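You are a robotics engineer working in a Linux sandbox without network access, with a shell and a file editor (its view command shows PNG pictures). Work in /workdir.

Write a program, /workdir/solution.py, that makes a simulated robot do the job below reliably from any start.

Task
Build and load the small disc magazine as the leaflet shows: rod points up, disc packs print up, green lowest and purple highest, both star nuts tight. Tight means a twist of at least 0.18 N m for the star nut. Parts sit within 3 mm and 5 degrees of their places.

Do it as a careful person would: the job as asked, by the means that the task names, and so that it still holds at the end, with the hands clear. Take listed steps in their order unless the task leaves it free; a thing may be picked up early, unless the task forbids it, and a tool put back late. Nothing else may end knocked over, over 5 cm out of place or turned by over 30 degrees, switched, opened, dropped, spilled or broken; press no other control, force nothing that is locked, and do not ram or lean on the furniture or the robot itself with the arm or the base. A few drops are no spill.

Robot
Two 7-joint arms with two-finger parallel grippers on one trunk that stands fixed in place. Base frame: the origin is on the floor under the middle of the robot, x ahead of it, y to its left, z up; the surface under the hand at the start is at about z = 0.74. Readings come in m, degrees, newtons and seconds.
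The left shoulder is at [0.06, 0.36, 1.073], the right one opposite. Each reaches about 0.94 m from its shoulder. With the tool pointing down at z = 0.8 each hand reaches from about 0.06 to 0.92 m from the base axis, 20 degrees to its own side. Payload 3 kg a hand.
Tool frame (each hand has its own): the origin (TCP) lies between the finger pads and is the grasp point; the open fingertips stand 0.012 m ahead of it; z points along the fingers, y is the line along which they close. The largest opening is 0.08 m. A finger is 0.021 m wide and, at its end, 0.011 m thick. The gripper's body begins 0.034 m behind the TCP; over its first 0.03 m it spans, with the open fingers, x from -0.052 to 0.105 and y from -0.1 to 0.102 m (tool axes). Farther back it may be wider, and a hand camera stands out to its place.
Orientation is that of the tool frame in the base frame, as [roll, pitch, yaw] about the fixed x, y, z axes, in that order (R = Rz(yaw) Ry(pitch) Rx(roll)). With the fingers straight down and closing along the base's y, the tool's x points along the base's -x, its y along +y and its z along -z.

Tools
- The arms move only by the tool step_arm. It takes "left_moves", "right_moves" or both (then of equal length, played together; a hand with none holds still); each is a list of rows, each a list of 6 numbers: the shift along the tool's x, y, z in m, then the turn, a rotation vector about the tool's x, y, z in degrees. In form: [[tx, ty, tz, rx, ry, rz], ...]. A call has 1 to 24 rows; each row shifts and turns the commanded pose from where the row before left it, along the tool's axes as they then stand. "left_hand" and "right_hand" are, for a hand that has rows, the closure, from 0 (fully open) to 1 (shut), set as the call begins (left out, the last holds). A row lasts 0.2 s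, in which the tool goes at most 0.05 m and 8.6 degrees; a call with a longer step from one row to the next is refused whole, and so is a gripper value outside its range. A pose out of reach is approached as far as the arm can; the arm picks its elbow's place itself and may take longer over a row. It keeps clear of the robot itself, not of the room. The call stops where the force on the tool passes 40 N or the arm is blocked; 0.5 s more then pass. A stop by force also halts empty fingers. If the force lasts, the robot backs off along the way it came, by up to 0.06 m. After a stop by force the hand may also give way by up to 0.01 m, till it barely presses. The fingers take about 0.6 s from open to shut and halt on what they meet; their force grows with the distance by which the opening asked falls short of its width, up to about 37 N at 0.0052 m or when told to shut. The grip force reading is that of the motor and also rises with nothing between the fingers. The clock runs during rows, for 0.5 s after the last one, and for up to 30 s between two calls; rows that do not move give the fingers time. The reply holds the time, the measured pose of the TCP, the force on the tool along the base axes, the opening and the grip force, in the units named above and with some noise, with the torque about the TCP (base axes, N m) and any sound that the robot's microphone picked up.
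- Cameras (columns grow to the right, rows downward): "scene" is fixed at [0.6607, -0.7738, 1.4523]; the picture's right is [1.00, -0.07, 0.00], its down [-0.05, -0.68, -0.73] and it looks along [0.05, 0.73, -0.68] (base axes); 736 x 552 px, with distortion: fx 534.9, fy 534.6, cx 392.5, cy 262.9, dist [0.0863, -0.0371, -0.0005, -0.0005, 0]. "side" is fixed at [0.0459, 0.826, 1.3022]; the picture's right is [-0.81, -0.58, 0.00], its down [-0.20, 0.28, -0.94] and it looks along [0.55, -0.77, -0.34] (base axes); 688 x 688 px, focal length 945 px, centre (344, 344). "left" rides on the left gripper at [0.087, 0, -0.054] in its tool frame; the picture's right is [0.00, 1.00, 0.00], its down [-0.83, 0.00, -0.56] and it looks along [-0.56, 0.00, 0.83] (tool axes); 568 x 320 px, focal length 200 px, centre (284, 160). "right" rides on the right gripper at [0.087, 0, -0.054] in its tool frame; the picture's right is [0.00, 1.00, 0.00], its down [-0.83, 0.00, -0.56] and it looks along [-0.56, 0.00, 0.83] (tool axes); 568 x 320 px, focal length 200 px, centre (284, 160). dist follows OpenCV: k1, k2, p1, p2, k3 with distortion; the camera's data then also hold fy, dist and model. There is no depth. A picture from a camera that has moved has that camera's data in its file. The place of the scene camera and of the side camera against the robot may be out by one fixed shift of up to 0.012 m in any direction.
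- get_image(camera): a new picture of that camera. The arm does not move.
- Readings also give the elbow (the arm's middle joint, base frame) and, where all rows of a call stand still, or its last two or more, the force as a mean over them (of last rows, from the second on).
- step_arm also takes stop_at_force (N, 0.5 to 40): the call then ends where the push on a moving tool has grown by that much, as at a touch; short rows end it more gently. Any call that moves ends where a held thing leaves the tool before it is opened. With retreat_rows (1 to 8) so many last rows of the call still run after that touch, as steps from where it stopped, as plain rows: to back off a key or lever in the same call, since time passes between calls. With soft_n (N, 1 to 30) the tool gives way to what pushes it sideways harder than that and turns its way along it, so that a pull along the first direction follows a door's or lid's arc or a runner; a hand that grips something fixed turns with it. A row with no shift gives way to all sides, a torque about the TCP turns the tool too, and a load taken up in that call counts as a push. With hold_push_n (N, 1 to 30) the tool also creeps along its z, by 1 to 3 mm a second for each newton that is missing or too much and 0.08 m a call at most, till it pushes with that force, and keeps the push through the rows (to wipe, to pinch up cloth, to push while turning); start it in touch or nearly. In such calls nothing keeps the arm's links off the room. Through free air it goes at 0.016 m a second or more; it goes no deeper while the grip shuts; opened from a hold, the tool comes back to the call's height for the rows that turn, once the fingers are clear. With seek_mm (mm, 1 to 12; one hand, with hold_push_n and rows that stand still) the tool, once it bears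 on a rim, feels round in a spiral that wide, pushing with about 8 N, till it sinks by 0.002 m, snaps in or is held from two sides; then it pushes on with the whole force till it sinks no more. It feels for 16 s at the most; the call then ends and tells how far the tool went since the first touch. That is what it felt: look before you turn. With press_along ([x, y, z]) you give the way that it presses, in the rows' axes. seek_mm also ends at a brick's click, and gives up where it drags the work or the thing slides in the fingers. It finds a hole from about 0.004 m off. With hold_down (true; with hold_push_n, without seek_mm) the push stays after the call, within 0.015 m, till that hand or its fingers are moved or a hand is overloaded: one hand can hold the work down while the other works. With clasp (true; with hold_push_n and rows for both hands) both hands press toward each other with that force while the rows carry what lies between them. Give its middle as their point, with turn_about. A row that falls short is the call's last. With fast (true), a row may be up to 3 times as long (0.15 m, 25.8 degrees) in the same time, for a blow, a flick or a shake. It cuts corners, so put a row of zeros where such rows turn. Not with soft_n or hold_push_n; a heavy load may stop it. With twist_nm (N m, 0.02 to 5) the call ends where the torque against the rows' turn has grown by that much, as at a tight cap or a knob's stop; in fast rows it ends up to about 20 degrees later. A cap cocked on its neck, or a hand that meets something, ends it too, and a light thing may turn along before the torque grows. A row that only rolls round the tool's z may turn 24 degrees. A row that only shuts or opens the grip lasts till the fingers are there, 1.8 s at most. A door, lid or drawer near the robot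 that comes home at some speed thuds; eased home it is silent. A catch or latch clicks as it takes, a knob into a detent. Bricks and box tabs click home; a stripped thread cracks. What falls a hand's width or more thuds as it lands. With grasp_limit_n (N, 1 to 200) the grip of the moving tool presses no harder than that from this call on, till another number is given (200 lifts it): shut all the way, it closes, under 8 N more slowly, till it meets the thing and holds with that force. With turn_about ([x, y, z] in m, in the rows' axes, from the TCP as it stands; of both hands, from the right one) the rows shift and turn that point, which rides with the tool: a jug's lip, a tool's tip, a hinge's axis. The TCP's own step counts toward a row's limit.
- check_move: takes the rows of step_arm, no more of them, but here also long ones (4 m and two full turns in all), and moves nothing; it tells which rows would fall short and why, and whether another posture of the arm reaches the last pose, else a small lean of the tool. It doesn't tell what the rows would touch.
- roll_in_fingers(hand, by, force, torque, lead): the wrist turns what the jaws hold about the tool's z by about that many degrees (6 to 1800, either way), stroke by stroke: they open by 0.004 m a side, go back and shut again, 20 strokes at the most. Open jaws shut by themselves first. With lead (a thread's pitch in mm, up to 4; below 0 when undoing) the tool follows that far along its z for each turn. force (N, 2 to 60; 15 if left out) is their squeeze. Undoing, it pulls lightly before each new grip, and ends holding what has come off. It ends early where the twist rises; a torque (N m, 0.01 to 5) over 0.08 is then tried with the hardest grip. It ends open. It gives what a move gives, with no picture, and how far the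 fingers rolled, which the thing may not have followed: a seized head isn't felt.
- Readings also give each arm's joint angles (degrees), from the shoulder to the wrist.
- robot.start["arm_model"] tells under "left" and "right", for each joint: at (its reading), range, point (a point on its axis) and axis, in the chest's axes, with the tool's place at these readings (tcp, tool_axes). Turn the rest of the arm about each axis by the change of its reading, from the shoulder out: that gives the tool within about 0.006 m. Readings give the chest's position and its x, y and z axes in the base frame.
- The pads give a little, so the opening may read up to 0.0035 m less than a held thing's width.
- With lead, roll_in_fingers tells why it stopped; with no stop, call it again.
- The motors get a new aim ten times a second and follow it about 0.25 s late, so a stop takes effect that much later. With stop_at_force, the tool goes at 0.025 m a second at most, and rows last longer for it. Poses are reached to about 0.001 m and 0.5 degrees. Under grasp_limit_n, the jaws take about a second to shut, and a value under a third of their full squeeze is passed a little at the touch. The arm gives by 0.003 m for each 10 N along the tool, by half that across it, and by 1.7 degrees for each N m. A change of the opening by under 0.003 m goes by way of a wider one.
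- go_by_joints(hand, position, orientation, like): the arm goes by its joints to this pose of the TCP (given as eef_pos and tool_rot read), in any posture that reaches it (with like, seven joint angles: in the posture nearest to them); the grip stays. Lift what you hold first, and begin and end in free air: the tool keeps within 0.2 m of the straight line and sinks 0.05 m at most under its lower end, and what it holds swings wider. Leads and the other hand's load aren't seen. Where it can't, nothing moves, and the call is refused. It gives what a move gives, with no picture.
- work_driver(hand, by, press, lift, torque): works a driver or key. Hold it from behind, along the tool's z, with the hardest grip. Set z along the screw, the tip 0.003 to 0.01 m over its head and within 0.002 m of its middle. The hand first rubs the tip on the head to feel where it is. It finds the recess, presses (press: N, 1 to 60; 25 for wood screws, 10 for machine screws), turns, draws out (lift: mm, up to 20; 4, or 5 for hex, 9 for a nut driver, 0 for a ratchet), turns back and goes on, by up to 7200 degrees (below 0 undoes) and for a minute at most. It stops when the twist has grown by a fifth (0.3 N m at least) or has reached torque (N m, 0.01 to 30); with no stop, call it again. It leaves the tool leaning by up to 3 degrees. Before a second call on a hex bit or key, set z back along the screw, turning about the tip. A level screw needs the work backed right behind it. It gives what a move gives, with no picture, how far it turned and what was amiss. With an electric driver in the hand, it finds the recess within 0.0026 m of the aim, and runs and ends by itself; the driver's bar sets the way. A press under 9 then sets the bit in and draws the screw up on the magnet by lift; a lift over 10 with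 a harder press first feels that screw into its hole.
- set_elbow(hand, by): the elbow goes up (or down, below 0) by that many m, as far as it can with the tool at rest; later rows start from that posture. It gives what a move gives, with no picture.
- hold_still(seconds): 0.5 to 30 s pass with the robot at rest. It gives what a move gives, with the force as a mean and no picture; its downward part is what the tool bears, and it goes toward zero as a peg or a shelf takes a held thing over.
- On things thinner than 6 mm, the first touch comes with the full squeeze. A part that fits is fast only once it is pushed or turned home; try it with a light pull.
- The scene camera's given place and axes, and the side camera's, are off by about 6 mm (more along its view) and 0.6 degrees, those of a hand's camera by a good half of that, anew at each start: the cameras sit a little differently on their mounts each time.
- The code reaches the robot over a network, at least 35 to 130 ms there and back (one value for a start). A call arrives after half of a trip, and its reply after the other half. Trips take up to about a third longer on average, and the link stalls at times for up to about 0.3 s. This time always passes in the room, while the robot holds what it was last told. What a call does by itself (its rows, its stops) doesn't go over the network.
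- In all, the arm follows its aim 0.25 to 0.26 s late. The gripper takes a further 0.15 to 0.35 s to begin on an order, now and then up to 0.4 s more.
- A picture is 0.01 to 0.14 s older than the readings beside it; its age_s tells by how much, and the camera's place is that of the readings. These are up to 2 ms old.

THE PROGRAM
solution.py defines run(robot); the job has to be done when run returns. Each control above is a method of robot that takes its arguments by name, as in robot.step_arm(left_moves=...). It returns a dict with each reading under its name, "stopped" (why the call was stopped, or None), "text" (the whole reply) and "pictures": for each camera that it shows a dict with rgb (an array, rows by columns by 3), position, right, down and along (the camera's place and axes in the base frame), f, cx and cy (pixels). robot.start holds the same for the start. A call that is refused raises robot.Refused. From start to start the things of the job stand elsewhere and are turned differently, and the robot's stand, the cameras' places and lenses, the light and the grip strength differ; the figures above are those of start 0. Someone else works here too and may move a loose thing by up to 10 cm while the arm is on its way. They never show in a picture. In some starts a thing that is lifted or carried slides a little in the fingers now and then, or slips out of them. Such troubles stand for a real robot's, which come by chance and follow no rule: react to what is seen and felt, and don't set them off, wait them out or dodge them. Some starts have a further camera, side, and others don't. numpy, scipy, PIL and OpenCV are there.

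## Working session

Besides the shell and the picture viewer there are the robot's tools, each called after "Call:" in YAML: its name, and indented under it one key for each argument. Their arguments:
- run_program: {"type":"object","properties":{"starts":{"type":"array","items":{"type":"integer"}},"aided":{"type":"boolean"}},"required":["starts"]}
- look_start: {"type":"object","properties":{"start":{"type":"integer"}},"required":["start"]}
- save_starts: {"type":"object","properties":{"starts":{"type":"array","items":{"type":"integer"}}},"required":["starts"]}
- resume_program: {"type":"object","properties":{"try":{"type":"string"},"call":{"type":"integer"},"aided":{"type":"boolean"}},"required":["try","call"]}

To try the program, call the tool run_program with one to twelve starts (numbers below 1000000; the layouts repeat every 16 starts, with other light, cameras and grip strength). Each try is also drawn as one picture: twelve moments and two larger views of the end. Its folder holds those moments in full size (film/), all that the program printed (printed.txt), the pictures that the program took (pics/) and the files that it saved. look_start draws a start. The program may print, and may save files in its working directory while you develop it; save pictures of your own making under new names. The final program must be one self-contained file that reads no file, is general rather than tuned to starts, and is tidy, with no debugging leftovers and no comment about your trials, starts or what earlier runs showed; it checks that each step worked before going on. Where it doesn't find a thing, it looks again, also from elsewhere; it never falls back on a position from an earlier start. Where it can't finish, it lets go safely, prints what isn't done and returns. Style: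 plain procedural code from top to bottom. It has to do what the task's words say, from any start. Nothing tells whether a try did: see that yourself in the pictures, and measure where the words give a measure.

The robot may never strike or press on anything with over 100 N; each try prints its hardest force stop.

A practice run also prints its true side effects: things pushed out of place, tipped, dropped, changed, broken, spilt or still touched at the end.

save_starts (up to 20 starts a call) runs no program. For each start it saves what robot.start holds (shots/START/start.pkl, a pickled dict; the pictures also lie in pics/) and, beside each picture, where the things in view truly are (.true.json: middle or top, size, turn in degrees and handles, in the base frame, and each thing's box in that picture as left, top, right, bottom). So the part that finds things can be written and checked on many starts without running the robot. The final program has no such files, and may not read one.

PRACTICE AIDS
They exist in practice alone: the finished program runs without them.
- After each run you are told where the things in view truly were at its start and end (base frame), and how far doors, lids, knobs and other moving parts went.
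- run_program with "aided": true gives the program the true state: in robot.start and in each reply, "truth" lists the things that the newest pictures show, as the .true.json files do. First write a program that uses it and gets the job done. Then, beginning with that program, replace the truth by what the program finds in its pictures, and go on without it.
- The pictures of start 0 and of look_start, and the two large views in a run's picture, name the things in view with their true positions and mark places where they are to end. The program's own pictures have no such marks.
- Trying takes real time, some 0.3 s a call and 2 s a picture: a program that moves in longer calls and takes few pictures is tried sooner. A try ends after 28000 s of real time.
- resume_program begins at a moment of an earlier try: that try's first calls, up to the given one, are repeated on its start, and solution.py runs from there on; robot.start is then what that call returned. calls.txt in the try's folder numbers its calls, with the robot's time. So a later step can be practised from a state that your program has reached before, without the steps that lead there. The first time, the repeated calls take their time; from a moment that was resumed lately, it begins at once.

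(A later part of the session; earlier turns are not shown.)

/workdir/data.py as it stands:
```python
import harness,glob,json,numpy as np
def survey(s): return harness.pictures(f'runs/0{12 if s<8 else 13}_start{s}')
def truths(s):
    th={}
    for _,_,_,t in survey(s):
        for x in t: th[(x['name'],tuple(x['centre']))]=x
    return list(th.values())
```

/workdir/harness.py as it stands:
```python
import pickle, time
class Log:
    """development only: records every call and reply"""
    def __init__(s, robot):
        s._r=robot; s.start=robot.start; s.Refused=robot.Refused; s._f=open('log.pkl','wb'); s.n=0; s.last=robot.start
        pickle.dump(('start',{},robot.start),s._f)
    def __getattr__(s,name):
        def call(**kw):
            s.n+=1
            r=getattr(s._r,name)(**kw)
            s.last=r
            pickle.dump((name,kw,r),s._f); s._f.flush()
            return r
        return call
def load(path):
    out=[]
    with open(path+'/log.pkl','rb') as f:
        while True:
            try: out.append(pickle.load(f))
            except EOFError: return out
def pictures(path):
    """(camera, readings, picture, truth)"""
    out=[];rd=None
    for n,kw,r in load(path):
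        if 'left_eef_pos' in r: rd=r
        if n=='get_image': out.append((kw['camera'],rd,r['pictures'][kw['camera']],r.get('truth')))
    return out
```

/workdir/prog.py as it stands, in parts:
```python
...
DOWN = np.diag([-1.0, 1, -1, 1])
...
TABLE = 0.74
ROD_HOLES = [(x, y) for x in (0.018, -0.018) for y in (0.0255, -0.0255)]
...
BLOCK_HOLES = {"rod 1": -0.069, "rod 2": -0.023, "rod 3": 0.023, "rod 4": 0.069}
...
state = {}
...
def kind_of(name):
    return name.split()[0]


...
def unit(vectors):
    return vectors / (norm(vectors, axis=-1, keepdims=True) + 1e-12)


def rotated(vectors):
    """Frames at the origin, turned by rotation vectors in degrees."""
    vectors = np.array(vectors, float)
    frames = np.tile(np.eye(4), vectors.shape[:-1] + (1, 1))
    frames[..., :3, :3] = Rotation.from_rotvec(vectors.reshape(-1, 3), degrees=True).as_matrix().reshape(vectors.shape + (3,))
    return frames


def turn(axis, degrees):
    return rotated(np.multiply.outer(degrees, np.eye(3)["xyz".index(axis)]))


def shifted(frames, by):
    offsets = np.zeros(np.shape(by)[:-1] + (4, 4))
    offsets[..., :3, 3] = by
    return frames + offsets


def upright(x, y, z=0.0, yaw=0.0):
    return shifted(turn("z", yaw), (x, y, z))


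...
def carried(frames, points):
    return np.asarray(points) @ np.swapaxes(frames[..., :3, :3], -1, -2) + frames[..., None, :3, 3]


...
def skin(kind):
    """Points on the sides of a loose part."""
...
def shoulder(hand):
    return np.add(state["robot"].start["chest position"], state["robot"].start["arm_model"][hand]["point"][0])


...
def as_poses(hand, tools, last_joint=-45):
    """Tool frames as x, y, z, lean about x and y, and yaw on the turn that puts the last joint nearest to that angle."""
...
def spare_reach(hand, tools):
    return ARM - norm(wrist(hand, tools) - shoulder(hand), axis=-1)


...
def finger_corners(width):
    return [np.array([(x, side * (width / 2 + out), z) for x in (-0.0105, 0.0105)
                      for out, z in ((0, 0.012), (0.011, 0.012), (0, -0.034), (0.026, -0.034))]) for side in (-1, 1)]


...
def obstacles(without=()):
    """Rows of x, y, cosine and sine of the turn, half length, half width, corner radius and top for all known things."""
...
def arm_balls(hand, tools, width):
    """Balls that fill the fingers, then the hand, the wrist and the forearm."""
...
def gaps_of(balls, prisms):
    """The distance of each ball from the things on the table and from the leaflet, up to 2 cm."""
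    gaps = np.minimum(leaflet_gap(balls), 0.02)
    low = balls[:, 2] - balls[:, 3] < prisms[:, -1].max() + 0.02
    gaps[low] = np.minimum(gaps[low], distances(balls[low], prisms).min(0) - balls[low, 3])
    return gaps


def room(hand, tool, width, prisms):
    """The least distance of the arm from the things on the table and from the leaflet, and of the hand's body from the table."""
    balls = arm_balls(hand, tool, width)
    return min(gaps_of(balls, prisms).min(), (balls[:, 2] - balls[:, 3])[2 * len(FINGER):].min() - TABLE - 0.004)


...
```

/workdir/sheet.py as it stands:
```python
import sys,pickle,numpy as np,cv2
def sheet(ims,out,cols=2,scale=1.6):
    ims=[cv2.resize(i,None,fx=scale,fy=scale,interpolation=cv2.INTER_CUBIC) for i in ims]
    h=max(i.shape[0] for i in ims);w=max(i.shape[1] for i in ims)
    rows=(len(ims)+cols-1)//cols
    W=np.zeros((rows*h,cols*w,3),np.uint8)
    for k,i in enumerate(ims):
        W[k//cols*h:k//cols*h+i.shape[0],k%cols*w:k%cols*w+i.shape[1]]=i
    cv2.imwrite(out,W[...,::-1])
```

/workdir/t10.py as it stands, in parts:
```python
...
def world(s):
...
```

View /workdir/runs/018_start42/film.png

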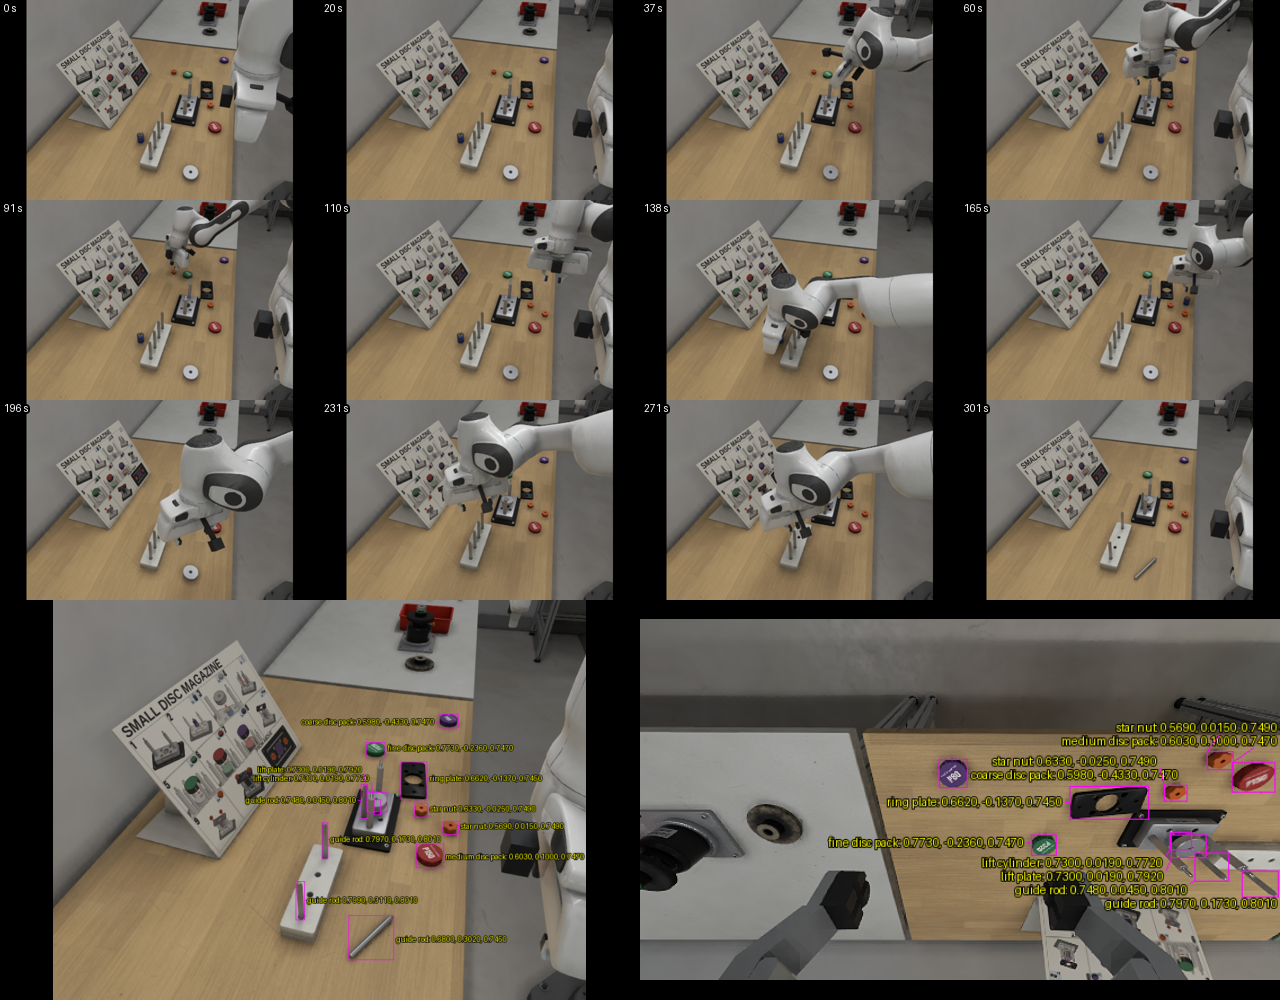

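```bash
cd /workdir && cat > t14.py <<'E'
from t10 import *
from scipy.optimize import minimize
def best_touch(name,width,hand='left',n=40000,aimr=0.0,seed=0):
    rng=np.random.default_rng(seed)
    F=state['things'][name];prisms=obstacles([name]);top=carried(F,skin(kind_of(name)))[:,2].max()
    def tool_for(p):
        T=rotated([p[0],p[1],0])@turn('z',p[2])@DOWN
        c=carried(T,finger_corners(width)[int(p[3]>0)] if width else np.vstack(finger_corners(0)))
        low=np.exp((c[:,2].min()-c[:,2])/0.002);tip=np.r_[(low@c)[:2]/low.sum(),c[:,2].min()]
        away=unit(F[:2,3]-shoulder(hand)[:2])
        return shifted(T,np.r_[F[:2,3]-aimr*away,top]-tip)
    def score(p):
        T=tool_for(p);tips=carried(T,np.vstack(finger_corners(width)))[:,2].min()-TABLE
        return min(spare_reach(hand,T)+0.002,room(hand,T,width,prisms),tips)
    P=np.c_[rng.uniform(-50,50,(1500,2)),rng.uniform(0,360,1500),rng.choice([-1,1],1500)]
    S=np.array([score(p) for p in P]);res=[]
    for i in np.argsort(-S)[:6]:
        r=minimize(lambda q:-score(np.r_[q,P[i,3]]),P[i,:3],method='Nelder-Mead',options=dict(maxfev=250,initial_simplex=P[i,:3]+np.vstack([np.zeros(3),5*np.eye(3)])))
        T=tool_for(np.r_[r.x,P[i,3]]);b=arm_balls(hand,T,width);g=gaps_of(b,prisms)
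        res.append((round(-r.fun*1000,1),as_poses(hand,T).round(3),'ball',int(g.argmin()-len(b))))
    return sorted(res,key=lambda r:-r[0])[:2]
if __name__=='__main__':
  world(4);state['things'].pop('nut 2');state['things'].pop('plate')
  for stage in ('start','rods in'):
    if stage=='rods in':
        for rod,h in zip(BLOCK_HOLES,ROD_HOLES):state['things'][rod]=state['things']['base']@upright(*h,0.008)
    for width in (0,0.04,0.08):
        for aimr in (0,0.008):
            print(stage,width,aimr,best_touch('nut 1',width,aimr=aimr))
E
python t14.py
```

```text
start 0 0 [(np.float64(-0.3), array([  0.9  ,   0.089,   0.776, -25.156, -27.028,  73.25 ]), 'ball', -6), (np.float64(-0.3), array([  0.9  ,   0.089,   0.776, -25.156, -27.028,  73.25 ]), 'ball', -6)]
start 0 0.008 [(np.float64(4.2), array([   0.892,    0.091,    0.775,  -23.32 ,  -25.138, -111.332]), 'ball', -7), (np.float64(4.0), array([  0.893,   0.091,   0.775, -23.387, -25.318,  74.103]), 'ball', -6)]
start 0.04 0 [(np.float64(7.2), array([  0.878,   0.08 ,   0.77 , -25.568, -21.496, -65.113]), 'ball', -7), (np.float64(7.2), array([  0.878,   0.08 ,   0.77 , -25.568, -21.496, -65.113]), 'ball', -453)]
start 0.04 0.008 [(np.float64(11.4), array([  0.872,   0.081,   0.771, -24.693, -20.3  , -59.751]), 'ball', -7), (np.float64(11.1), array([  0.872,   0.081,   0.771, -24.097, -20.277, -59.887]), 'ball', -7)]
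start 0.08 0 [(np.float64(13.4), array([   0.862,    0.069,    0.774,  -29.565,  -17.422, -238.279]), 'ball', -7), (np.float64(13.4), array([   0.862,    0.069,    0.774,  -29.566,  -17.422, -238.28 ]), 'ball', -7)]
start 0.08 0.008 [(np.float64(17.2), array([   0.858,    0.067,    0.778,  -30.07 ,  -17.053, -229.984]), 'ball', -17), (np.float64(17.2), array([   0.858,    0.067,    0.778,  -30.148,  -17.06 , -229.862]), 'ball', -7)]
rods in 0 0 [(np.float64(10.1), array([   0.896,    0.096,    0.774,  -45.624,  -33.568, -223.217]), 'ball', -17), (np.float64(10.1), array([   0.896,    0.096,    0.774,  -45.666,  -33.594, -222.901]), 'ball', -6)]
rods in 0 0.008 [(np.float64(11.9), array([   0.89 ,    0.096,    0.775,  -39.208,  -28.163, -215.217]), 'ball', -17), (np.float64(11.8), array([   0.89 ,    0.096,    0.775,  -38.954,  -28.061, -215.691]), 'ball', -17)]
rods in 0.04 0 [(np.float64(11.3), array([   0.885,    0.077,    0.783,  -41.261,  -26.217, -211.316]), 'ball', -17), (np.float64(11.3), array([   0.885,    0.077,    0.783,  -41.264,  -26.214, -211.32 ]), 'ball', -17)]
rods in 0.04 0.008 [(np.float64(13.6), array([   0.88 ,    0.078,    0.783,  -37.34 ,  -24.4  , -206.222]), 'ball', -17), (np.float64(13.6), array([   0.88 ,    0.078,    0.783,  -37.34 ,  -24.4  , -206.222]), 'ball', -17)]
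rods in 0.08 0 [(np.float64(13.8), array([   0.877,    0.064,    0.794,  -43.462,  -23.527, -206.014]), 'ball', -7), (np.float64(13.8), array([   0.877,    0.064,    0.794,  -43.442,  -23.5  , -206.029]), 'ball', -7)]
rods in 0.08 0.008 [(np.float64(16.3), array([   0.873,    0.064,    0.794,  -40.464,  -22.347, -202.377]), 'ball', -7), (np.float64(8.6), array([   0.867,    0.134,    0.768,   10.007,  -20.07 , -139.111]), 'ball', -5)]
```

```bash
cd /workdir && cat t11.py t12.py; ls v | head -50; grep -n "BODY" -A8 old/p5.py | head -40; cat touches.py | head -40
```

```text
from t10 import *
def upto(s,n=12):
    world(s)
    try:
        for step in range(n):persist(do_step,step)
    except Stuck as e:print(s,e)
def culprit(hand,tool,width,name):
    balls=arm_balls(hand,tool,width);res=[]
    for n in state['things']:
        if n==name:continue
        d=(distances(balls,obstacles(set(state['things'])-{n}))-balls[:,3]).min(0);res.append((d.min(),n,d.argmin()))
    g=leaflet_gap(balls);res.append((g.min(),'leaflet',g.argmin()))
    d,n,i=min(res);nb=2*len(FINGER)
    return round(float(d)*1000,1),n,'finger' if i<nb else BODY[i-nb].round(3).tolist() if i<nb+len(BODY) else 'arm%d'%(i-nb-len(BODY))
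def best_takes(name,width,tips,pitches=range(-65,66,5),rolls=(0,-4,4,-8,8,-12,12,-20,20,-30,30)):
    kind=kind_of(name);F=state['things'][name];prisms=obstacles([name]);res=[]
    for hand in HANDS:
      for pitch in pitches:
        a=np.radians(abs(pitch))
        for roll in rolls:
          tools=turns_of(kind,F)@grip_frame(0,tips+.012*np.cos(a)+.0105*np.sin(a),pitch)@turn('x',roll)
          poses=as_poses(hand,tools);sp=spare_reach(hand,tools);w=np.abs(HANDS[hand]*(poses[:,5]-bearing(hand,poses))+45)
          for i in np.flatnonzero((sp>0)&(w<155)):
            res.append((room(hand,tools[i],width,prisms),hand,pitch,roll,round(poses[i,5]),round(w[i]),round(sp[i]*1000),tools[i]))
    res.sort(key=lambda r:-r[0]);print(name,width,tips,F[:2,3],'base',state['things']['base'][:2,3],len(res))
    for roll in (0,4,8,12,20,30):
      for r in [r for r in res if abs(r[3])==roll][:2]:print('  ',r[1:7],culprit(r[1],r[7],width,name))
if __name__=='__main__':
    world(10);best_takes('cylinder',.016,.0385);best_takes('cylinder',.034,.026)
    upto(4,9);print({k:v[:2,3] for k,v in state['things'].items()});best_takes('nut 1',.038,.006);best_takes('nut 1',0,.017)
from t10 import *
RANGE={'block':(.71,.85,.08,.42),'ring':(.62,.9,-.54,-.03),'green':(.57,.92,-.35,0),'red':(.56,.93,-.4,.22),'purple':(.58,.9,-.53,.05),'plate':(.56,.9,-.1,.36),'cylinder':(.56,.94,-.2,.32),'nut':(.58,.92,-.54,.26)}
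def foot(n,F):
    x,y,hx,hy,r=SHAPES[kind_of(n)][0][:5];p=rim(hx,hy,r)[0];p=np.c_[p,np.zeros(len(p))];return carried(F,np.vstack([p,p/2]))
def random_world(seed):
    rng=np.random.default_rng(seed);s=seed%16;world(s);B=state['things']['base'];state['things']={'base':B}
    for n in LOOSE:
        k=kind_of(n);x0,x1,y0,y1=RANGE[k]
        while True:
            F=upright(rng.uniform(x0,x1),rng.uniform(y0,y1),TABLE,rng.uniform(-125,-50) if k=='block' else rng.uniform(0,180));p=foot(n,F)
            th=state['things']
            if np.hypot(F[0,3]-.06,abs(F[1,3])-.36)>.885 or p[:,0].min()<.54:continue
            if (np.interp(p[:,1],MAP_Y[0],state['far edge'])-p[:,0]).min()<.04:continue
            if distances(p,obstacles(set(th)-{'base'})).min()<.004:continue
            if len(th)>1 and distances(p,obstacles(['base'])).min()<.025:continue
            note(n,F);break
    bare=np.minimum(MAP_X-.53,state['far edge'][None]-MAP_X);bare=np.minimum(bare,.6-np.abs(MAP_Y))
    d=distances(np.c_[MAP_X.ravel(),MAP_Y.ravel(),np.full(MAP_X.size,TABLE)],obstacles()).min(0).reshape(MAP_X.shape)
    state['bare']=np.maximum(np.minimum(bare,d-.005),0)
if __name__=='__main__':
  for s in range(int(sys.argv[1]),int(sys.argv[2])):
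    random_world(s);t0=time.time();out.clear()
    try:
        for step in range(12):persist(do_step,step)
    except Stuck as e:out.append('STUCK %s'%e)
    print(s,round(time.time()-t0),'; '.join(out),flush=True)
a.png
b.png
c.png
leaf_side.png
o1.txt
o2.txt
r1.txt
s1.png
s2.png
s3.png
scenes0.png
scenes1.png
world0.pkl
world1.pkl
world10.pkl
world11.pkl
world12.pkl
world13.pkl
world14.pkl
world15.pkl
world2.pkl
world3.pkl
world4.pkl
world5.pkl
world6.pkl
world7.pkl
world8.pkl
world9.pkl
20:BODY = np.vstack([ball_box((-0.031, -0.1, -0.075), (0.031, 0.102, -0.034), 0.007),
21-                  ball_box((-0.052, -0.016, -0.09), (-0.03, 0.016, -0.045), 0.006),
22-                  ball_box((0.075, -0.0135, -0.085), (0.11, 0.0135, -0.048), 0.006),
23-                  np.linspace((0.03, 0, -0.095, 0.007), (0.085, 0, -0.064, 0.007), 8),
24-                  [(0, 0.054, -0.0795, 0.0557), (0, -0.054, -0.085, 0.055), (0, 0, -0.078, 0.042), (0, 0.04, -0.148, 0.04)],
25-                  np.linspace((0, 0, -0.12, 0.048), (0, 0, -0.24, 0.055), 5)])
26-FINGER = np.array([(x, out, z, 0.003) for x in np.linspace(-0.0075, 0.0075, 4) for z in np.linspace(0.009, -0.034, 9)
27-                   for out in (0.003, 0.009 + 0.33 * (0.009 - z))])
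28-
--
48:    balls = np.vstack([finger, finger * (1, -1, 1, 1), BODY])
49-    balls[:, :3] = carried(tool_frame(tool), balls[:, :3])
50-    joint = wrist(hand, tool)
51-    back = (shoulder(hand) - joint) / ARM
52-    sideways = np.array([-back[1], back[0], 0])
53-    balls = np.vstack([balls] + [[*(joint + along * back + out * sideways + (0, 0, along / 10)), 0.055]
54-                                 for along in (0, 0.06, 0.12, 0.18) for out in (-0.05, 0, 0.05)])
55-    x, y, z, radius = balls.T
56-    leaflet = 0.85 * (np.interp(y, MAP_Y[0], state["far edge"]) - x) + 0.5 * (z - TABLE) - radius - 0.005
import sys,re,numpy as np
from harness import load
from scipy.spatial.transform import Rotation as R
np.set_printoptions(suppress=True,linewidth=200,precision=1)
BY=[-.03,.17,.07,-.03,.07,.07,-.03,-.13,-.03,-.13,.02,.02,-.03,-.03,.02,.07]
for p in sys.argv[1:]:
    L=load(p); s=int(p.split('start')[-1])%16
    for k in re.findall(r'\[(\d+)\] DBG touched',open(p+'/dbg.txt').read()):
        n,kw,r=L[int(k)]; h='left' if 'left_moves' in kw else 'right'
        T=np.array(r[h+'_eef_pos']);M=R.from_euler('xyz',r[h+'_tool_rot'],degrees=True).as_matrix()
        print(p[5:],k,h,r[h+'_eef_pos'],r[h+'_tool_rot'],'w',r[h+'_width'],'F',r[h+'_contact_force'],r[h+'_torque'],'J',r[h+'_joint angles'])
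        w=r[h+'_width']
        tips=np.array([[x,y*(w/2+o),0.012] for x in(-.0105,.0105) for y in (-1,1) for o in (0,0.011)])@M.T+T
        print('    lowest tip',round((tips[:,2].min()-0.74)*1000,1),'posts in tool',[((np.array([0.73,BY[s]+y,0.862])-T)@M*1000) for y in(-.052,.052)])
```

```bash
cd /workdir && python touches.py runs/012_* runs/013_* runs/014_* runs/015_* runs/016_* runs/017_* runs/018_* 2>&1 | cut -c1-260 | head -60; cat v/r1.txt | cut -c1-250 | head -50; cat handviz.py | head -40; cat exp1.py | head -60
```

```text
Traceback (most recent call last):
  File "/workdir/touches.py", line 8, in <module>
    for k in re.findall(r'\[(\d+)\] DBG touched',open(p+'/dbg.txt').read()):
                                                 ~~~~^^^^^^^^^^^^^^
FileNotFoundError: [Errno 2] No such file or directory: 'runs/012_start0/dbg.txt'
0 46 SHIFT cylinder:l e1.1 l20 y-35>l20 y-50 to [0.62 0.33]; SHIFT green:r e2.8 l10 y6>l10 y49 to [ 0.75 -0.36]; SHIFT nut 1:r e3.0 l10 y10>l10 y49 to [ 0.61 -0.38]
1 39 SHIFT plate:l e2.5 l20 y-27>l20 y-90 to [ 0.63 -0.18]; SHIFT ring:r e2.7 l0 y8>l0 y60 to [ 0.65 -0.19]; SHIFT nut 1:r e3.2 l0 y37>l0 y70 to [ 0.68 -0.03]; SHIFT nut 2:r e2.4 l20 y25>l20 y90 to [0.6  0.11]
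2 8 SHIFT nut 1:r e3.0 l10 y55>l10 y70 to [ 0.62 -0.12]
3 9 SHIFT green:r e2.2 l20 y6>l20 y49 to [ 0.61 -0.33]; SHIFT nut 1:l e2.8 l10 y-31>l10 y-90 to [ 0.62 -0.19]
4 18 STUCK There is no way to take the plate.
5 9 SHIFT nut 1:l e3.0 l0 y-9>l0 y-90 to [ 0.62 -0.16]; SHIFT nut 2:l e2.3 l20 y-21>l20 y-50 to [0.62 0.3 ]
6 24 SHIFT plate:r e1.0 l30 y169>l30 y49 to [ 0.67 -0.24]; SHIFT nut 1:r e2.6 l20 y-7>l20 y90 to [0.63 0.21]; SHIFT nut 2:r e3.0 l10 y30>l10 y49 to [ 0.72 -0.3 ]
7 10 rod 1:l e1.4 l35 y-36>l35 y-75
8 9 SHIFT nut 2:r e2.0 l40 y157>l40 y30 to [ 0.68 -0.48]
9 61 SHIFT cylinder:l e3.2 l0 y-51>l0 y-70 to [0.62 0.12]; SHIFT plate:l e3.2 l0 y-59>l0 y-70 to [0.62 0.14]; rod 1:l e1.4 l35 y-54>l35 y-75; STUCK There is no way to take the green.
10 15 SHIFT green:r e1.7 l10 y1>l10 y49 to [ 0.78 -0.27]
11 27 SHIFT cylinder:l e2.4 l30 y-18>l30 y-70 to [0.62 0.15]
12 39 SHIFT cylinder:l e2.2 l30 y8>l30 y-90 to [ 0.62 -0.19]; SHIFT nut 2:r e2.7 l20 y19>l20 y70 to [ 0.6  -0.06]
13 70 SHIFT cylinder:l e2.2 l30 y-20>l30 y-70 to [0.62 0.09]; SHIFT red:r e1.4 l40 y176>l40 y70 to [ 0.7  -0.24]; SHIFT nut 2:r e3.2 l0 y15>l0 y90 to [0.62 0.14]
14 161 SHIFT cylinder:r e2.7 l20 y53>l20 y90 to [0.62 0.21]; SHIFT plate:r e1.4 l30 y200>l30 y49 to [ 0.66 -0.33]; SHIFT red:r e1.5 l40 y173>l40 y49 to [ 0.66 -0.33]
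15 44 SHIFT nut 2:r e3.2 l0 y60>l0 y70 to [ 0.62 -0.12]
16 140 SHIFT plate:l e0.8 l20 y-195>l20 y-50 to [0.62 0.3 ]; DRAG green [-0.   -0.09  0.  ] [ 28. -23. 210.]; SHIFT green:r e2.4 l20 y17>l20 y90 to [0.62 0.23]
17 126 DRAG cylinder [ 0.05 -0.03  0.  ] [  1.  -0. -90.]; STUCK There is no way to take the cylinder.
18 150 SHIFT cylinder:r e2.4 l30 y30>l30 y90 to [0.62 0.21]; SHIFT plate:r e1.4 l40 y187>l40 y70 to [ 0.61 -0.09]; SHIFT nut 1:r e3.2 l0 y58>l0 y70 to [ 0.62 -0.12]
19 11 SHIFT green:r e2.9 l10 y16>l10 y50 to [ 0.78 -0.33]; SHIFT nut 1:r e2.2 l20 y11>l20 y90 to [0.62 0.14]
20 11 SHIFT nut 2:r e3.0 l10 y44>l10 y70 to [ 0.61 -0.12]
21 71 SHIFT cylinder:l e1.8 l10 y-9>l10 y-50 to [0.62 0.32]; STUCK There is no way to take the plate.
22 44 SHIFT nut 1:l e3.2 l0 y-9>l0 y-70 to [0.62 0.11]; DRAG ring [-0.05 -0.08  0.  ] [ 11. -23.  30.]
23 42 STUCK There is no way to take the cylinder.
24 15 SHIFT green:r e2.7 l20 y38>l20 y70 to [ 0.6  -0.12]; SHIFT nut 2:r e3.0 l10 y22>l10 y90 to [0.62 0.12]; red:l e1.3 l25 y-16>l25 y-94
25 59 SHIFT plate:l e3.2 l0 y-58>l0 y-70 to [0.62 0.15]; SHIFT nut 1:r e2.3 l20 y-11>l20 y90 to [0.62 0.17]; SHIFT nut 2:r e2.3 l20 y204>l20 y49 to [ 0.72 -0.34]
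26 12 SHIFT nut 1:l e3.2 l0 y-2>l0 y-50 to [0.66 0.32]; SHIFT nut 2:r e3.0 l10 y81>l10 y50 to [ 0.78 -0.27]
27 55 SHIFT cylinder:l e2.6 l20 y2>l20 y-50 to [0.62 0.3 ]; SHIFT plate:r e2.2 l20 y22>l20 y50 to [ 0.63 -0.3 ]; SHIFT green:r e2.2 l20 y12>l20 y49 to [ 0.62 -0.3 ]
28 19 SHIFT nut 1:l e2.3 l30 y-149>l30 y-70 to [0.62 0.14]; SHIFT nut 2:r e1.5 l45 y189>l45 y49 to [ 0.68 -0.31]
29 6 
30 31 STUCK There is no way to take the nut.
31 41 SHIFT nut 2:r e3.2 l0 y31>l0 y70 to [ 0.62 -0.06]
32 31 SHIFT nut 1:l e2.7 l20 y-60>l20 y-70 to [0.62 0.11]; SHIFT nut 2:r e2.7 l20 y27>l20 y49 to [ 0.66 -0.31]; ring:r e1.3 l30 y59>l30 y90
33 60 SHIFT red:r e1.5 l40 y177>l40 y70 to [ 0.66 -0.11]; SHIFT nut 1:r e3.2 l0 y33>l0 y70 to [ 0.72 -0.03]; ring:r e1.3 l30 y-17>l30 y90
34 11 SHIFT green:r e1.3 l40 y188>l40 y70 to [ 0.62 -0.09]; SHIFT nut 2:r e3.2 l0 y30>l0 y70 to [ 0.62 -0.12]
35 84 SHIFT red:r e1.2 l45 y185>l45 y49 to [ 0.66 -0.25]; DRAG green [-0.02 -0.09  0.  ] [ 31. -26. 195.]; SHIFT green:r e2.7 l20 y24>l20 y50 to [ 0.79 -0.32]; DRAG ring [-0.09  0.02  0.  ] [  1. -26.   0.]
36 25 plate:l e1.3 l5 y36>l5 y-90; SHIFT nut 2:r e3.2 l0 y30>l0 y70 to [ 0.62 -0.12]
37 8 
38 37 SHIFT cylinder:r e1.9 l20 y0>l20 y49 to [ 0.67 -0.32]; SHIFT green:r e2.9 l10 y11>l10 y50 to [ 0.7  -0.31]; SHIFT nut 2:l e1.6 l30 y-186>l30 y-50 to [0.66 0.3 ]
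39 63 SHIFT cylinder:r e2.7 l20 y35>l20 y70 to [ 0.6  -0.12]; SHIFT plate:l e3.2 l0 y-66>l0 y-70 to [0.68 0.08]; SHIFT nut 1:l e3.2 l0 y-30>l0 y-70 to [0.62 0.11]; rod 1:l e1.4 l35 y-49>l35 y-75
import sys,pickle,numpy as np,cv2
from harness import load
from sheet import sheet
import prog_v1 as P
from scipy.spatial.transform import Rotation as R
L=load('runs/019_start19')
class Rb: start=L[0][2]
P.state.update(robot=Rb,mounts=pickle.load(open('runs/019_start19/mounts.pkl','rb')))
def at(i):
    P.state['reading']=[r for n,kw,r in L[:i] if 'left_eef_pos' in r][-1]
    c=L[i][1]['camera']; pic=L[i][2]['pictures'][c]
    return P.as_view(c,pic),pic['rgb']
def cur(h):
    f=np.eye(4); f[:3,3]=P.reading(h,'eef_pos'); f[:3,:3]=R.from_euler('xyz',P.reading(h,'tool_rot'),degrees=True).as_matrix(); return f
def draw(i,h,balls,S=3,crop=None):
    v,rgb=at(i); im=cv2.resize(rgb,None,fx=S,fy=S,interpolation=cv2.INTER_CUBIC)
    pts=P.carried(cur(h),balls[:,:3]); px=P.project(v,pts); d=(pts-v['position'])@v['axes'][:,2]
    m=np.zeros(im.shape[:2],np.uint8)
    for p,r,z in zip(px,balls[:,3],d): cv2.circle(m,tuple(np.int32((p+.5)*S)),int(r*v['focal'][0]/z*S),1,-1)
    cs,_=cv2.findContours(m,cv2.RETR_LIST,cv2.CHAIN_APPROX_NONE); cv2.drawContours(im,cs,-1,(255,0,0),1)
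    if crop: im=im[:,crop[0]*S:crop[1]*S]
    return im
if __name__=='__main__':
    sheet([draw(i,'right',P.BODY,2,(150,420)) for i in (44,46,48,50,52,54,56,59)],'v/a.png',4,0.9)
    sheet([at(i)[1][60:290,150:420] for i in (95,97,126,128,156,158,183,185,213,215)],'v/b.png',4,1.6)
import sys; sys.path.insert(0,'/workdir')
from harness import Log
import numpy as np, time
from scipy.spatial.transform import Rotation as R
import prog_v1 as P
np.set_printoptions(suppress=True,linewidth=200,precision=3)
DOWN=np.diag([-1.,1,-1])
def F(p):
    f=np.eye(4); f[:3,3]=p[:3]; f[:3,:3]=(R.from_rotvec([p[3],p[4],0],degrees=True)*R.from_euler('z',p[5],degrees=True)).as_matrix()@DOWN; return f
def cur(h):
    f=np.eye(4); f[:3,3]=P.reading(h,'eef_pos'); f[:3,:3]=R.from_euler('xyz',P.reading(h,'tool_rot'),degrees=True).as_matrix(); return f
def V(h,f,j7=-45):
    z=f[:3,2]; n=np.hypot(z[0],z[1])+1e-12; lean=np.array([z[1],-z[0],0])/n*np.degrees(np.arctan2(n,-z[2]))
    m=R.from_rotvec(-lean,degrees=True).as_matrix()@f[:3,:3]@DOWN
    return P.unwound(h,[*f[:3,3],lean[0],lean[1],np.degrees(np.arctan2(m[1,0],m[0,0]))],j7)
def rows(h,f):
    a,b=V(h,cur(h),P.reading(h,'joint angles')[6]),V(h,f)
    n=int(max(np.linalg.norm(a[:3]-b[:3])/0.04,np.abs(a[3:]-b[3:]).sum()/8))+1
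    fr=[F(p) for p in np.linspace(a,b,n+1)]; out=[]
    for u,v in zip(fr,fr[1:]):
        d=np.linalg.inv(u)@v; out.append([*d[:3,3],*R.from_matrix(d[:3,:3]).as_rotvec(degrees=True)])
    return np.array(out).tolist()+[[0]*6]*2
def go(h,f,tag=''):
    rr=rows(h,f)
    for i in range(0,len(rr),24):
        r=P.call('step_arm',**{h+'_moves':rr[i:i+24]})
        if r['stopped']: break
    d=np.linalg.inv(f)@cur(h)
    print(tag,h,'err',(d[:3,3]*1000).round(1),R.from_matrix(d[:3,:3]).as_rotvec(degrees=True).round(1),P.reading(h,'joint angles'),P.reading(h,'elbow'),(r['stopped'] or '')[:90],file=out,flush=True)
def run(robot):
    global out
    out=open('dbg.txt','w'); robot=Log(robot); P.print=lambda *a:print(*a,file=out,flush=True)
    P.state.update(robot=robot, reading=robot.start, mounts={}, bases={}, things={}, fitted={}, held=None)
    P.find_everything()
    import pickle; pickle.dump(P.state['mounts'],open('mounts.pkl','wb'))
    P.park('left');P.park('right')
    # hand model pictures
    go('left',F([0.58,0.2,1.08,-65,0,-90]))
    for yaw in (0,-45,-90,45,90,135,180):
        go('right',F([0.58,-0.08,1.02,0,0,yaw]),'yaw%d'%yaw); P.call('get_image',camera='left')
    go('right',F([0.7,-0.1,0.95,0,-30,20])); P.call('get_image',camera='left'); P.call('get_image',camera='scene')
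    P.park('left')
    go('right',F([0.5,-0.42,1.05,0,0,0]))
    go('left',F([0.7,0.1,0.95,0,-30,-20])); go('right',F([0.58,-0.2,1.08,65,0,90]));P.call('get_image',camera='right'); P.call('get_image',camera='scene')
    go('right',F([0.5,-0.42,1.05,0,0,0]))
    # handover family
    for a,yaw in ((45,-90),(65,-90),(90,-90),(105,-90),(90,0),(105,0),(65,0),(45,0),(65,90),(90,90)):
        go('left',F([0.64,0.0,1.0,-a,0,yaw]),'tilt %d twist %d'%(a,yaw))
    go('left',F([0.5,0.42,1.05,0,0,0]))
    for name in ('ring','plate','nut 1','green','cylinder'):
        plan=P.plan_move(name,[P.state['things'][name]],False); h=plan['hand']; o='left' if h=='right' else 'right'; s=P.HANDS[h]
        held=P.take(name,plan)
        if held is None: continue
        back=cur(h)
        go(h,F([0.62,0.0,1.0,-90*s,0,-90*s]),name)
        go(o,F([0.62,-0.07*s,1.0,90*s,0,0]),name); P.call('get_image',camera=o)
        go(o,F([0.62,-0.03*s,1.0,90*s,0,0]),name); P.call('get_image',camera=o)
        go(o,F([0.62,-0.1*s,1.0,90*s,0,0]),name)
        go(o,F([0.5,-0.42*s,1.05,0,0,0])); go(h,back)
        P.put_down(name,dict(plan,put=plan['take']),held,None)
```

```bash
cd /workdir && python touches.py $(dirname $(grep -l "DBG touched" runs/*/dbg.txt)) 2>&1 | cut -c1-260 | head -50; cat exp2.py | head -50; cut -c1-220 runs/020_start50/dbg.txt | head -30
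```

```text
018_start36 93 right [0.8051, 0.0029, 0.7649] [174.1, 9.6, 179.8] w 0.0577 F [6.2, -0.6, -1.2] [0.03, 0.34, -0.03] J [20.7, 77.2, 11.6, 42.2, -12.3, 50.2, 28.8]
    lowest tip 7.3 posts in tool [array([  57.9,   25.9, -106.2]), array([ 58.3, 129.3, -95.5])]
018_start36 102 right [0.8098, 0.0045, 0.7863] [-179.9, 14.9, -175.1] w 0.0583 F [0.5, -0.6, 0.2] [-0.01, 0.15, 0.0] J [23.3, 72.9, 7.0, 47.4, -16.3, 46.8, 29.5]
    lowest tip 31.9 posts in tool [array([ 56.3,  20.1, -93.3]), array([ 47.7, 123.7, -91.2])]
018_start36 113 right [0.8056, 0.0032, 0.7629] [174.1, 9.4, 180.0] w 0.0579 F [5.9, -0.3, -1.9] [-0.03, 0.39, -0.08] J [21.8, 77.9, 9.4, 40.9, -9.5, 50.6, 27.8]
    lowest tip 5.4 posts in tool [array([  58.4,   26. , -108. ]), array([ 58.4, 129.5, -97.3])]
018_start36 123 right [0.8101, 0.0059, 0.786] [180.0, 14.9, -175.1] w 0.0583 F [0.3, 0.5, -1.2] [-0.03, -0.01, 0.0] J [24.3, 73.1, 5.1, 46.9, -13.8, 46.7, 28.6]
    lowest tip 31.7 posts in tool [array([ 56.6,  18.9, -93.7]), array([ 48. , 122.5, -91.4])]
018_start36 132 right [0.8038, 0.0046, 0.7712] [174.0, 9.9, -180.0] w 0.0581 F [0.8, 0.9, 0.7] [0.01, 0.07, 0.0] J [22.4, 75.3, 7.6, 44.6, -7.7, 49.0, 27.5]
    lowest tip 13.5 posts in tool [array([  57.1,   24. , -100.2]), array([ 57.1, 127.4, -89.3])]
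018_start36 143 right [0.8041, 0.0046, 0.7679] [174.0, 9.7, 180.0] w 0.0581 F [2.7, 0.1, -0.4] [0.0, 0.06, -0.01] J [22.8, 76.1, 6.9, 43.3, -6.8, 49.6, 27.2]
    lowest tip 10.2 posts in tool [array([  57.2,   24.3, -103.3]), array([ 57.2, 127.8, -92.4])]
018_start41 49 right [0.8565, -0.1647, 0.7579] [-174.1, -10.0, -62.6] w 0.066 F [0.6, 0.2, -0.2] [0.02, 0.04, -0.01] J [8.2, 80.3, 18.3, 37.6, -31.0, 57.4, -92.1]
    lowest tip -0.1 posts in tool [array([ -24.1,  108.3, -121.7]), array([-115.1,   59.1, -132.8])]
018_start41 61 right [0.8569, -0.1642, 0.7579] [-174.3, -9.9, -62.5] w 0.0659 F [-0.4, 0.4, 1.1] [0.01, 0.04, 0.02] J [9.0, 80.9, 16.9, 36.1, -29.1, 58.0, -92.9]
    lowest tip 0.0 posts in tool [array([ -24.3,  109.3, -121.4]), array([-115.1,   59.9, -132.4])]
018_start41 74 right [0.8576, -0.1644, 0.758] [-174.1, -9.7, -62.4] w 0.0661 F [-0.5, -0.7, 0.8] [0.04, 0.06, 0.0] J [9.4, 80.9, 15.7, 35.8, -27.6, 57.8, -93.5]
    lowest tip 0.0 posts in tool [array([ -25.4,  109.3, -121.7]), array([-116.2,   59.8, -132.2])]
018_start47 64 left [0.8083, 0.0264, 0.7643] [-180.0, 9.7, 170.2] w 0.0381 F [2.2, 0.4, 0.0] [0.07, 0.2, 0.13] J [15.5, 75.9, 19.0, 45.8, -25.6, 51.9, 23.6]
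    lowest tip 10.7 posts in tool [array([  58.2,  -21.6, -109.1]), array([  75.6,   80.9, -112. ])]
018_start47 74 left [0.8087, 0.0261, 0.7617] [180.0, 9.7, 170.1] w 0.0376 F [3.3, -0.1, -0.4] [0.01, 0.23, 0.09] J [16.6, 76.3, 16.8, 44.9, -23.0, 51.8, 22.6]
    lowest tip 8.1 posts in tool [array([  58.1,  -21.5, -111.7]), array([  75.8,   80.9, -114.7])]
018_start47 85 left [0.8072, 0.0257, 0.7668] [180.0, 9.6, 170.1] w 0.0384 F [0.6, 0.7, 0.4] [-0.02, 0.02, 0.0] J [17.3, 74.6, 14.9, 46.8, -20.8, 51.2, 22.2]
    lowest tip 13.2 posts in tool [array([  57.8,  -20.9, -106.3]), array([  75.4,   81.6, -109.3])]
import numpy as np,dev
def go(P,robot,mode,p):
    P.state.update({"robot": robot, "reading": robot.start, "bases": {}, "fitted": {}, "missing": {}, "held": None,"in block": set(P.BLOCK_HOLES), "shifted": set(), "failed": []})
    P.find_everything()
    for name,lean in zip(('nut 1','green','plate','ring','nut 2','red','cylinder'),mode['leans']):
        F=P.state['things'][name];kind=P.kind_of(name);pts=P.carried(F,P.skin(kind));pr=P.obstacles([name]);mid=F[:3,3]
        hand='left' if mid[1]>0 else 'right';b=P.bearing(hand,mid)
        tools=P.turn('z',b+np.arange(-40,41,10))@P.turn('y',-lean)@P.DOWN
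        tools=np.concatenate([tools,tools@P.turn('z',180)])
        c=P.carried(tools,np.vstack(P.finger_corners(0)));low=np.exp((c[...,2:].min(1,keepdims=True)-c[...,2:])/.002)
        tips=np.c_[np.sum(low*c,1)[:,:2]/low.sum(1),c[...,2].min(1)];aim=P.carried(F,[(0,.037*(kind=='ring'),0)])[0]
        st=P.easiest(hand,P.shifted(tools,(*aim[:2],pts[:,2].max())-tips),0,pr,.003)
        if not st:p('DBG no start',name);continue
        best=None
        for a in range(0,360,30):
            pull=.05*np.array([np.cos(np.radians(a)),np.sin(np.radians(a)),0]);steps=np.linspace(0,pull,6)[1:]
            if P.distances(np.vstack(pts+steps[:,None]),pr).min()>.003 and (mid+pull)[0]>.6 and all(P.room(hand,t,0,pr)>.003 and P.spare_reach(hand,t)>0 for t in P.shifted(st[1],steps)):
                g=P.handiness((mid+pull)[None],pr)[0]
                if best is None or g>best[0]:best=g,pull
        if not best:p('DBG no pull',name);continue
        try:
            P.drag({'name':name,'hand':hand,'take':st[1],'pull':best[1]})
            p('DBG DRAGGED',name,lean,'from',mid.round(3),'expected',(mid+best[1]).round(3),P.as_poses(hand,P.tool_of(hand)).round(3),P.reading(hand,'contact_force'),P.state['reading']['text'][-200:].split('\n')[-1])
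        except P.Mishap as e:p(e)
        P.recover()
[23] DBG base left [0.7304 0.0694 0.74  ] -0.04 [0.8, 0.85, 0.89, 0.75, 0.89, 0.89, 0.9, 0.87] [-0.8 -0.3  3.1 -0.5  4.2 -1.4  1. ]
[36] DBG base right [0.7301 0.0699 0.74  ] -0.04 [0.92, 0.84, 0.88, 0.73, 0.88, 0.9, 0.9, 0.89] [-2.5 -2.   3.   5.1 -1.2 -0.1 -3.6]
[36] DBG drag nut 1 left [  0.604   0.043   0.769  -0.941  -0.339 -70.169] [-0.   -0.05  0.  ]
[39] DBG measure nut 1 [-0.2  0.2] 0.94
[43] DBG DRAGGED nut 1 1 from [0.604 0.044 0.74 ] expected [ 0.604 -0.006  0.74 ] [  0.603  -0.006   0.77   -0.684  -0.46  -70.099] [0.4, 0.9, 3.5] chest axes: [[1.0, 0.0, 0.0001], [0.0, 1.0, 0.0], [-0.0001, 0.0, 1.0]]
[58] DBG search nut 1 [ 0.603 -0.006  0.752] [0.86 0.63 0.57 0.53 0.22 0.26] [0.6042 0.0024 0.7519] [-0. -0.  1.]
[58] DBG FOUND nut 1 [0.6042 0.0024 0.7519] tilt 0.0 truth [{'centre': [0.604, 0.002, 0.749], 'yaw': 130.0, 'tilt': 0, 'foot_top_z': [0.74, 0.758]}]
[58] DBG drag green right [ 0.667 -0.044  0.766  0.924 -0.383 67.464] [-0.025 -0.043  0.   ]
[60] DBG measure green [-0.4 -0.3] 1.0
[64] DBG DRAGGED green 1 from [ 0.667 -0.045  0.74 ] expected [ 0.642 -0.088  0.74 ] [ 0.643 -0.088  0.767  0.593 -0.137 67.501] [0.3, 1.3, 2.7] chest axes: [[1.0, 0.0, 0.0001], [0.0, 1.0, 0.0], [-0.0001, 0.0, 1.0]]
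[78] DBG search green [ 0.642 -0.088  0.747] [1.   1.   0.92 1.   0.19] [ 0.6493 -0.0765  0.7469] [0. 0. 1.]
[78] DBG FOUND green [ 0.6493 -0.0765  0.7469] tilt 0.0 truth [{'centre': [0.649, -0.077, 0.747], 'yaw': -142.0, 'tilt': 0, 'foot_top_z': [0.74, 0.755]}]
[78] DBG drag plate left [  0.69    0.349   0.766  -0.655  -0.755 -40.935] [-0.05  0.    0.  ]
[81] DBG measure plate [-0.2  0.1] 1.0
[86] DBG DRAGGED plate 1 from [0.69 0.35 0.74] expected [0.64 0.35 0.74] [  0.642   0.349   0.766  -0.853  -0.981 -41.   ] [0.3, 0.3, 2.9] chest axes: [[1.0, 0.0, 0.0001], [0.0, 1.0, 0.0], [-0.0001, 0.0, 1.0]]
[100] DBG search plate [0.639 0.35  0.753] [0.92 0.15] [0.661  0.3502 0.7528] [-0. -0.  1.]
[100] DBG FOUND plate [0.661  0.3502 0.7528] tilt 0.0 truth [{'centre': [0.66, 0.35, 0.747], 'yaw': 102.0, 'tilt': 0, 'foot_top_z': [0.74, 0.754]}]
[100] DBG drag ring right [ 0.646 -0.38   0.761  0.661 -0.751 41.347] [0.   0.05 0.  ]
[102] DBG measure ring [0.  0.3] 1.0
[107] DBG DRAGGED ring 1 from [ 0.657 -0.346  0.74 ] expected [ 0.657 -0.296  0.74 ] [ 0.646 -0.329  0.762  0.783 -1.043 41.299] [0.9, -0.5, 3.3] chest axes: [[1.0, 0.0, 0.0001], [0.0, 1.0, 0.0], [-0.0001, 0.0, 1.0]]
[121] DBG search ring [ 0.657 -0.296  0.745] [1.   1.   1.   0.74 0.08] [ 0.6599 -0.3187  0.7446] [-0.  0.  1.]
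[121] DBG FOUND ring [ 0.6599 -0.3187  0.7446] tilt 0.0 truth [{'centre': [0.66, -0.319, 0.745], 'yaw': -111.0, 'tilt': 0, 'foot_top_z': [0.74, 0.75]}]
[121] DBG drag nut 2 left [   0.715    0.247    0.773   15.582  -42.216 -159.74 ] [-0.043 -0.025  0.   ]
[123] DBG measure nut 2 [0.1 0.3] 1.0
[128] DBG DRAGGED nut 2 45 from [0.716 0.247 0.74 ] expected [0.673 0.222 0.74 ] [   0.671    0.221    0.766   15.612  -42.205 -159.7  ] [-0.5, 0.1, 0.6] chest axes: [[1.0, 0.0, 0.0001], [0.0, 1.0, 0.0], [-0.0001, 0.0, 1
[143] DBG search nut 2 [0.673 0.223 0.752] [0.7  0.96 0.96 0.7  0.1  0.27] [0.6944 0.2364 0.7546] [-0.687 -0.394  0.611]
[143] DBG FOUND nut 2 [0.6944 0.2364 0.7546] tilt 52.3 truth [{'centre': [0.696, 0.238, 0.753], 'yaw': 61.0, 'tilt': 49, 'foot_top_z': [0.732, 0.773]}]
[143] DBG drag red left [   0.644    0.115    0.77    13.362  -42.971 -162.727] [-0.043 -0.025  0.   ]
[146] DBG measure red [-0.6  0.1] 1.0
[151] DBG DRAGGED red 45 from [0.645 0.115 0.74 ] expected [0.601 0.09  0.74 ] [   0.6      0.089    0.772   13.062  -43.168 -162.766] [-0.4, 1.3, 2.4] chest axes: [[1.0, 0.0, 0.0], [0.0, 1.0, 0.0], [0.0, 0.0, 1.0]]
```

```bash
cd /workdir && python handviz.py; grep -h "touched\|stopped\|met some" runs/014_*/dbg.txt runs/015_*/dbg.txt runs/016_*/dbg.txt runs/017_*/dbg.txt 2>/dev/null | cut -c1-200 | head -30; ls runs/014_start4
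```

```text
[335] DBG roll ['time: 668.0', 'fingers rolled: 209.0', 'strokes: 5', 'stopped: the twist at the wrist rose to the torque asked for'] [  0.7299  -0.0822   0.8732  -0.7      0.1    106.3   ]
[361] DBG roll ['time: 879.3', 'fingers rolled: 381.0', 'strokes: 6', 'stopped: the twist at the wrist rose to the torque asked for'] [  0.7302   0.0213   0.8749   0.       0.5    -64.1   ]
[380] DBG roll ['time: 725.7', 'fingers rolled: 209.0', 'strokes: 4', 'stopped: the twist at the wrist rose to the torque asked for'] [  0.7306   0.1174   0.8758  -0.1     -0.2    -30.9   ]
[406] DBG roll ['time: 790.0', 'fingers rolled: 302.0', 'strokes: 3', 'stopped: the grip shut on nothing'] [   0.7246    0.2323    0.8923  -19.2       6.4    -163.3   ]
[407] DBG roll ['time: 792.1', 'fingers rolled: 0.0', 'strokes: 0', 'stopped: the jaws are shut, and hold nothing'] [   0.7246    0.2323    0.8924  -19.2       6.4    -163.3   ]
[408] DBG roll ['time: 794.1', 'fingers rolled: 0.0', 'strokes: 0', 'stopped: the jaws are shut, and hold nothing'] [   0.7246    0.2323    0.8923  -19.2       6.4    -163.3   ]
[409] DBG roll ['time: 796.2', 'fingers rolled: 0.0', 'strokes: 0', 'stopped: the jaws are shut, and hold nothing'] [   0.7246    0.2323    0.8923  -19.2       6.4    -163.3   ]
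[410] DBG roll ['time: 798.3', 'fingers rolled: 0.0', 'strokes: 0', 'stopped: the jaws are shut, and hold nothing'] [   0.7246    0.2323    0.8923  -19.2       6.4    -163.3   ]
[411] DBG roll ['time: 800.3', 'fingers rolled: 0.0', 'strokes: 0', 'stopped: the jaws are shut, and hold nothing'] [   0.7246    0.2323    0.8923  -19.2       6.4    -163.3   ]
[339] DBG roll ['time: 644.6', 'fingers rolled: 209.0', 'strokes: 4', 'stopped: the twist at the wrist rose to the torque asked for'] [  0.7304   0.0175   0.8754  -1.       0.8    105.9   ]
[366] DBG roll ['time: 843.1', 'fingers rolled: 209.0', 'strokes: 4', 'stopped: the twist at the wrist rose to the torque asked for'] [  0.7301   0.122    0.8771   0.3     -0.2    -41.4   ]
[319] DBG roll ['time: 519.9', 'fingers rolled: 481.0', 'strokes: 4', 'stopped: the grip shut on nothing'] [  0.7248  -0.0902   0.8917 -14.5      3.6    -34.3   ]
[320] DBG roll ['time: 522.0', 'fingers rolled: 0.0', 'strokes: 0', 'stopped: the jaws are shut, and hold nothing'] [  0.7248  -0.0901   0.8917 -14.5      3.6    -34.3   ]
[321] DBG roll ['time: 524.0', 'fingers rolled: 0.0', 'strokes: 0', 'stopped: the jaws are shut, and hold nothing'] [  0.7248  -0.0901   0.8917 -14.5      3.6    -34.3   ]
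[322] DBG roll ['time: 526.1', 'fingers rolled: 0.0', 'strokes: 0', 'stopped: the jaws are shut, and hold nothing'] [  0.7248  -0.0901   0.8917 -14.5      3.6    -34.3   ]
[323] DBG roll ['time: 528.1', 'fingers rolled: 0.0', 'strokes: 0', 'stopped: the jaws are shut, and hold nothing'] [  0.7248  -0.0901   0.8917 -14.5      3.6    -34.3   ]
[324] DBG roll ['time: 530.2', 'fingers rolled: 0.0', 'strokes: 0', 'stopped: the jaws are shut, and hold nothing'] [  0.7248  -0.0901   0.8917 -14.5      3.6    -34.3   ]
[307] DBG LOST purple stopped in row 13 (right hand): the held thing left the tool; the commanded pose is now the measured one
calls.txt
film
film.png
log.pkl
pics
printed.txt
solution.py
```

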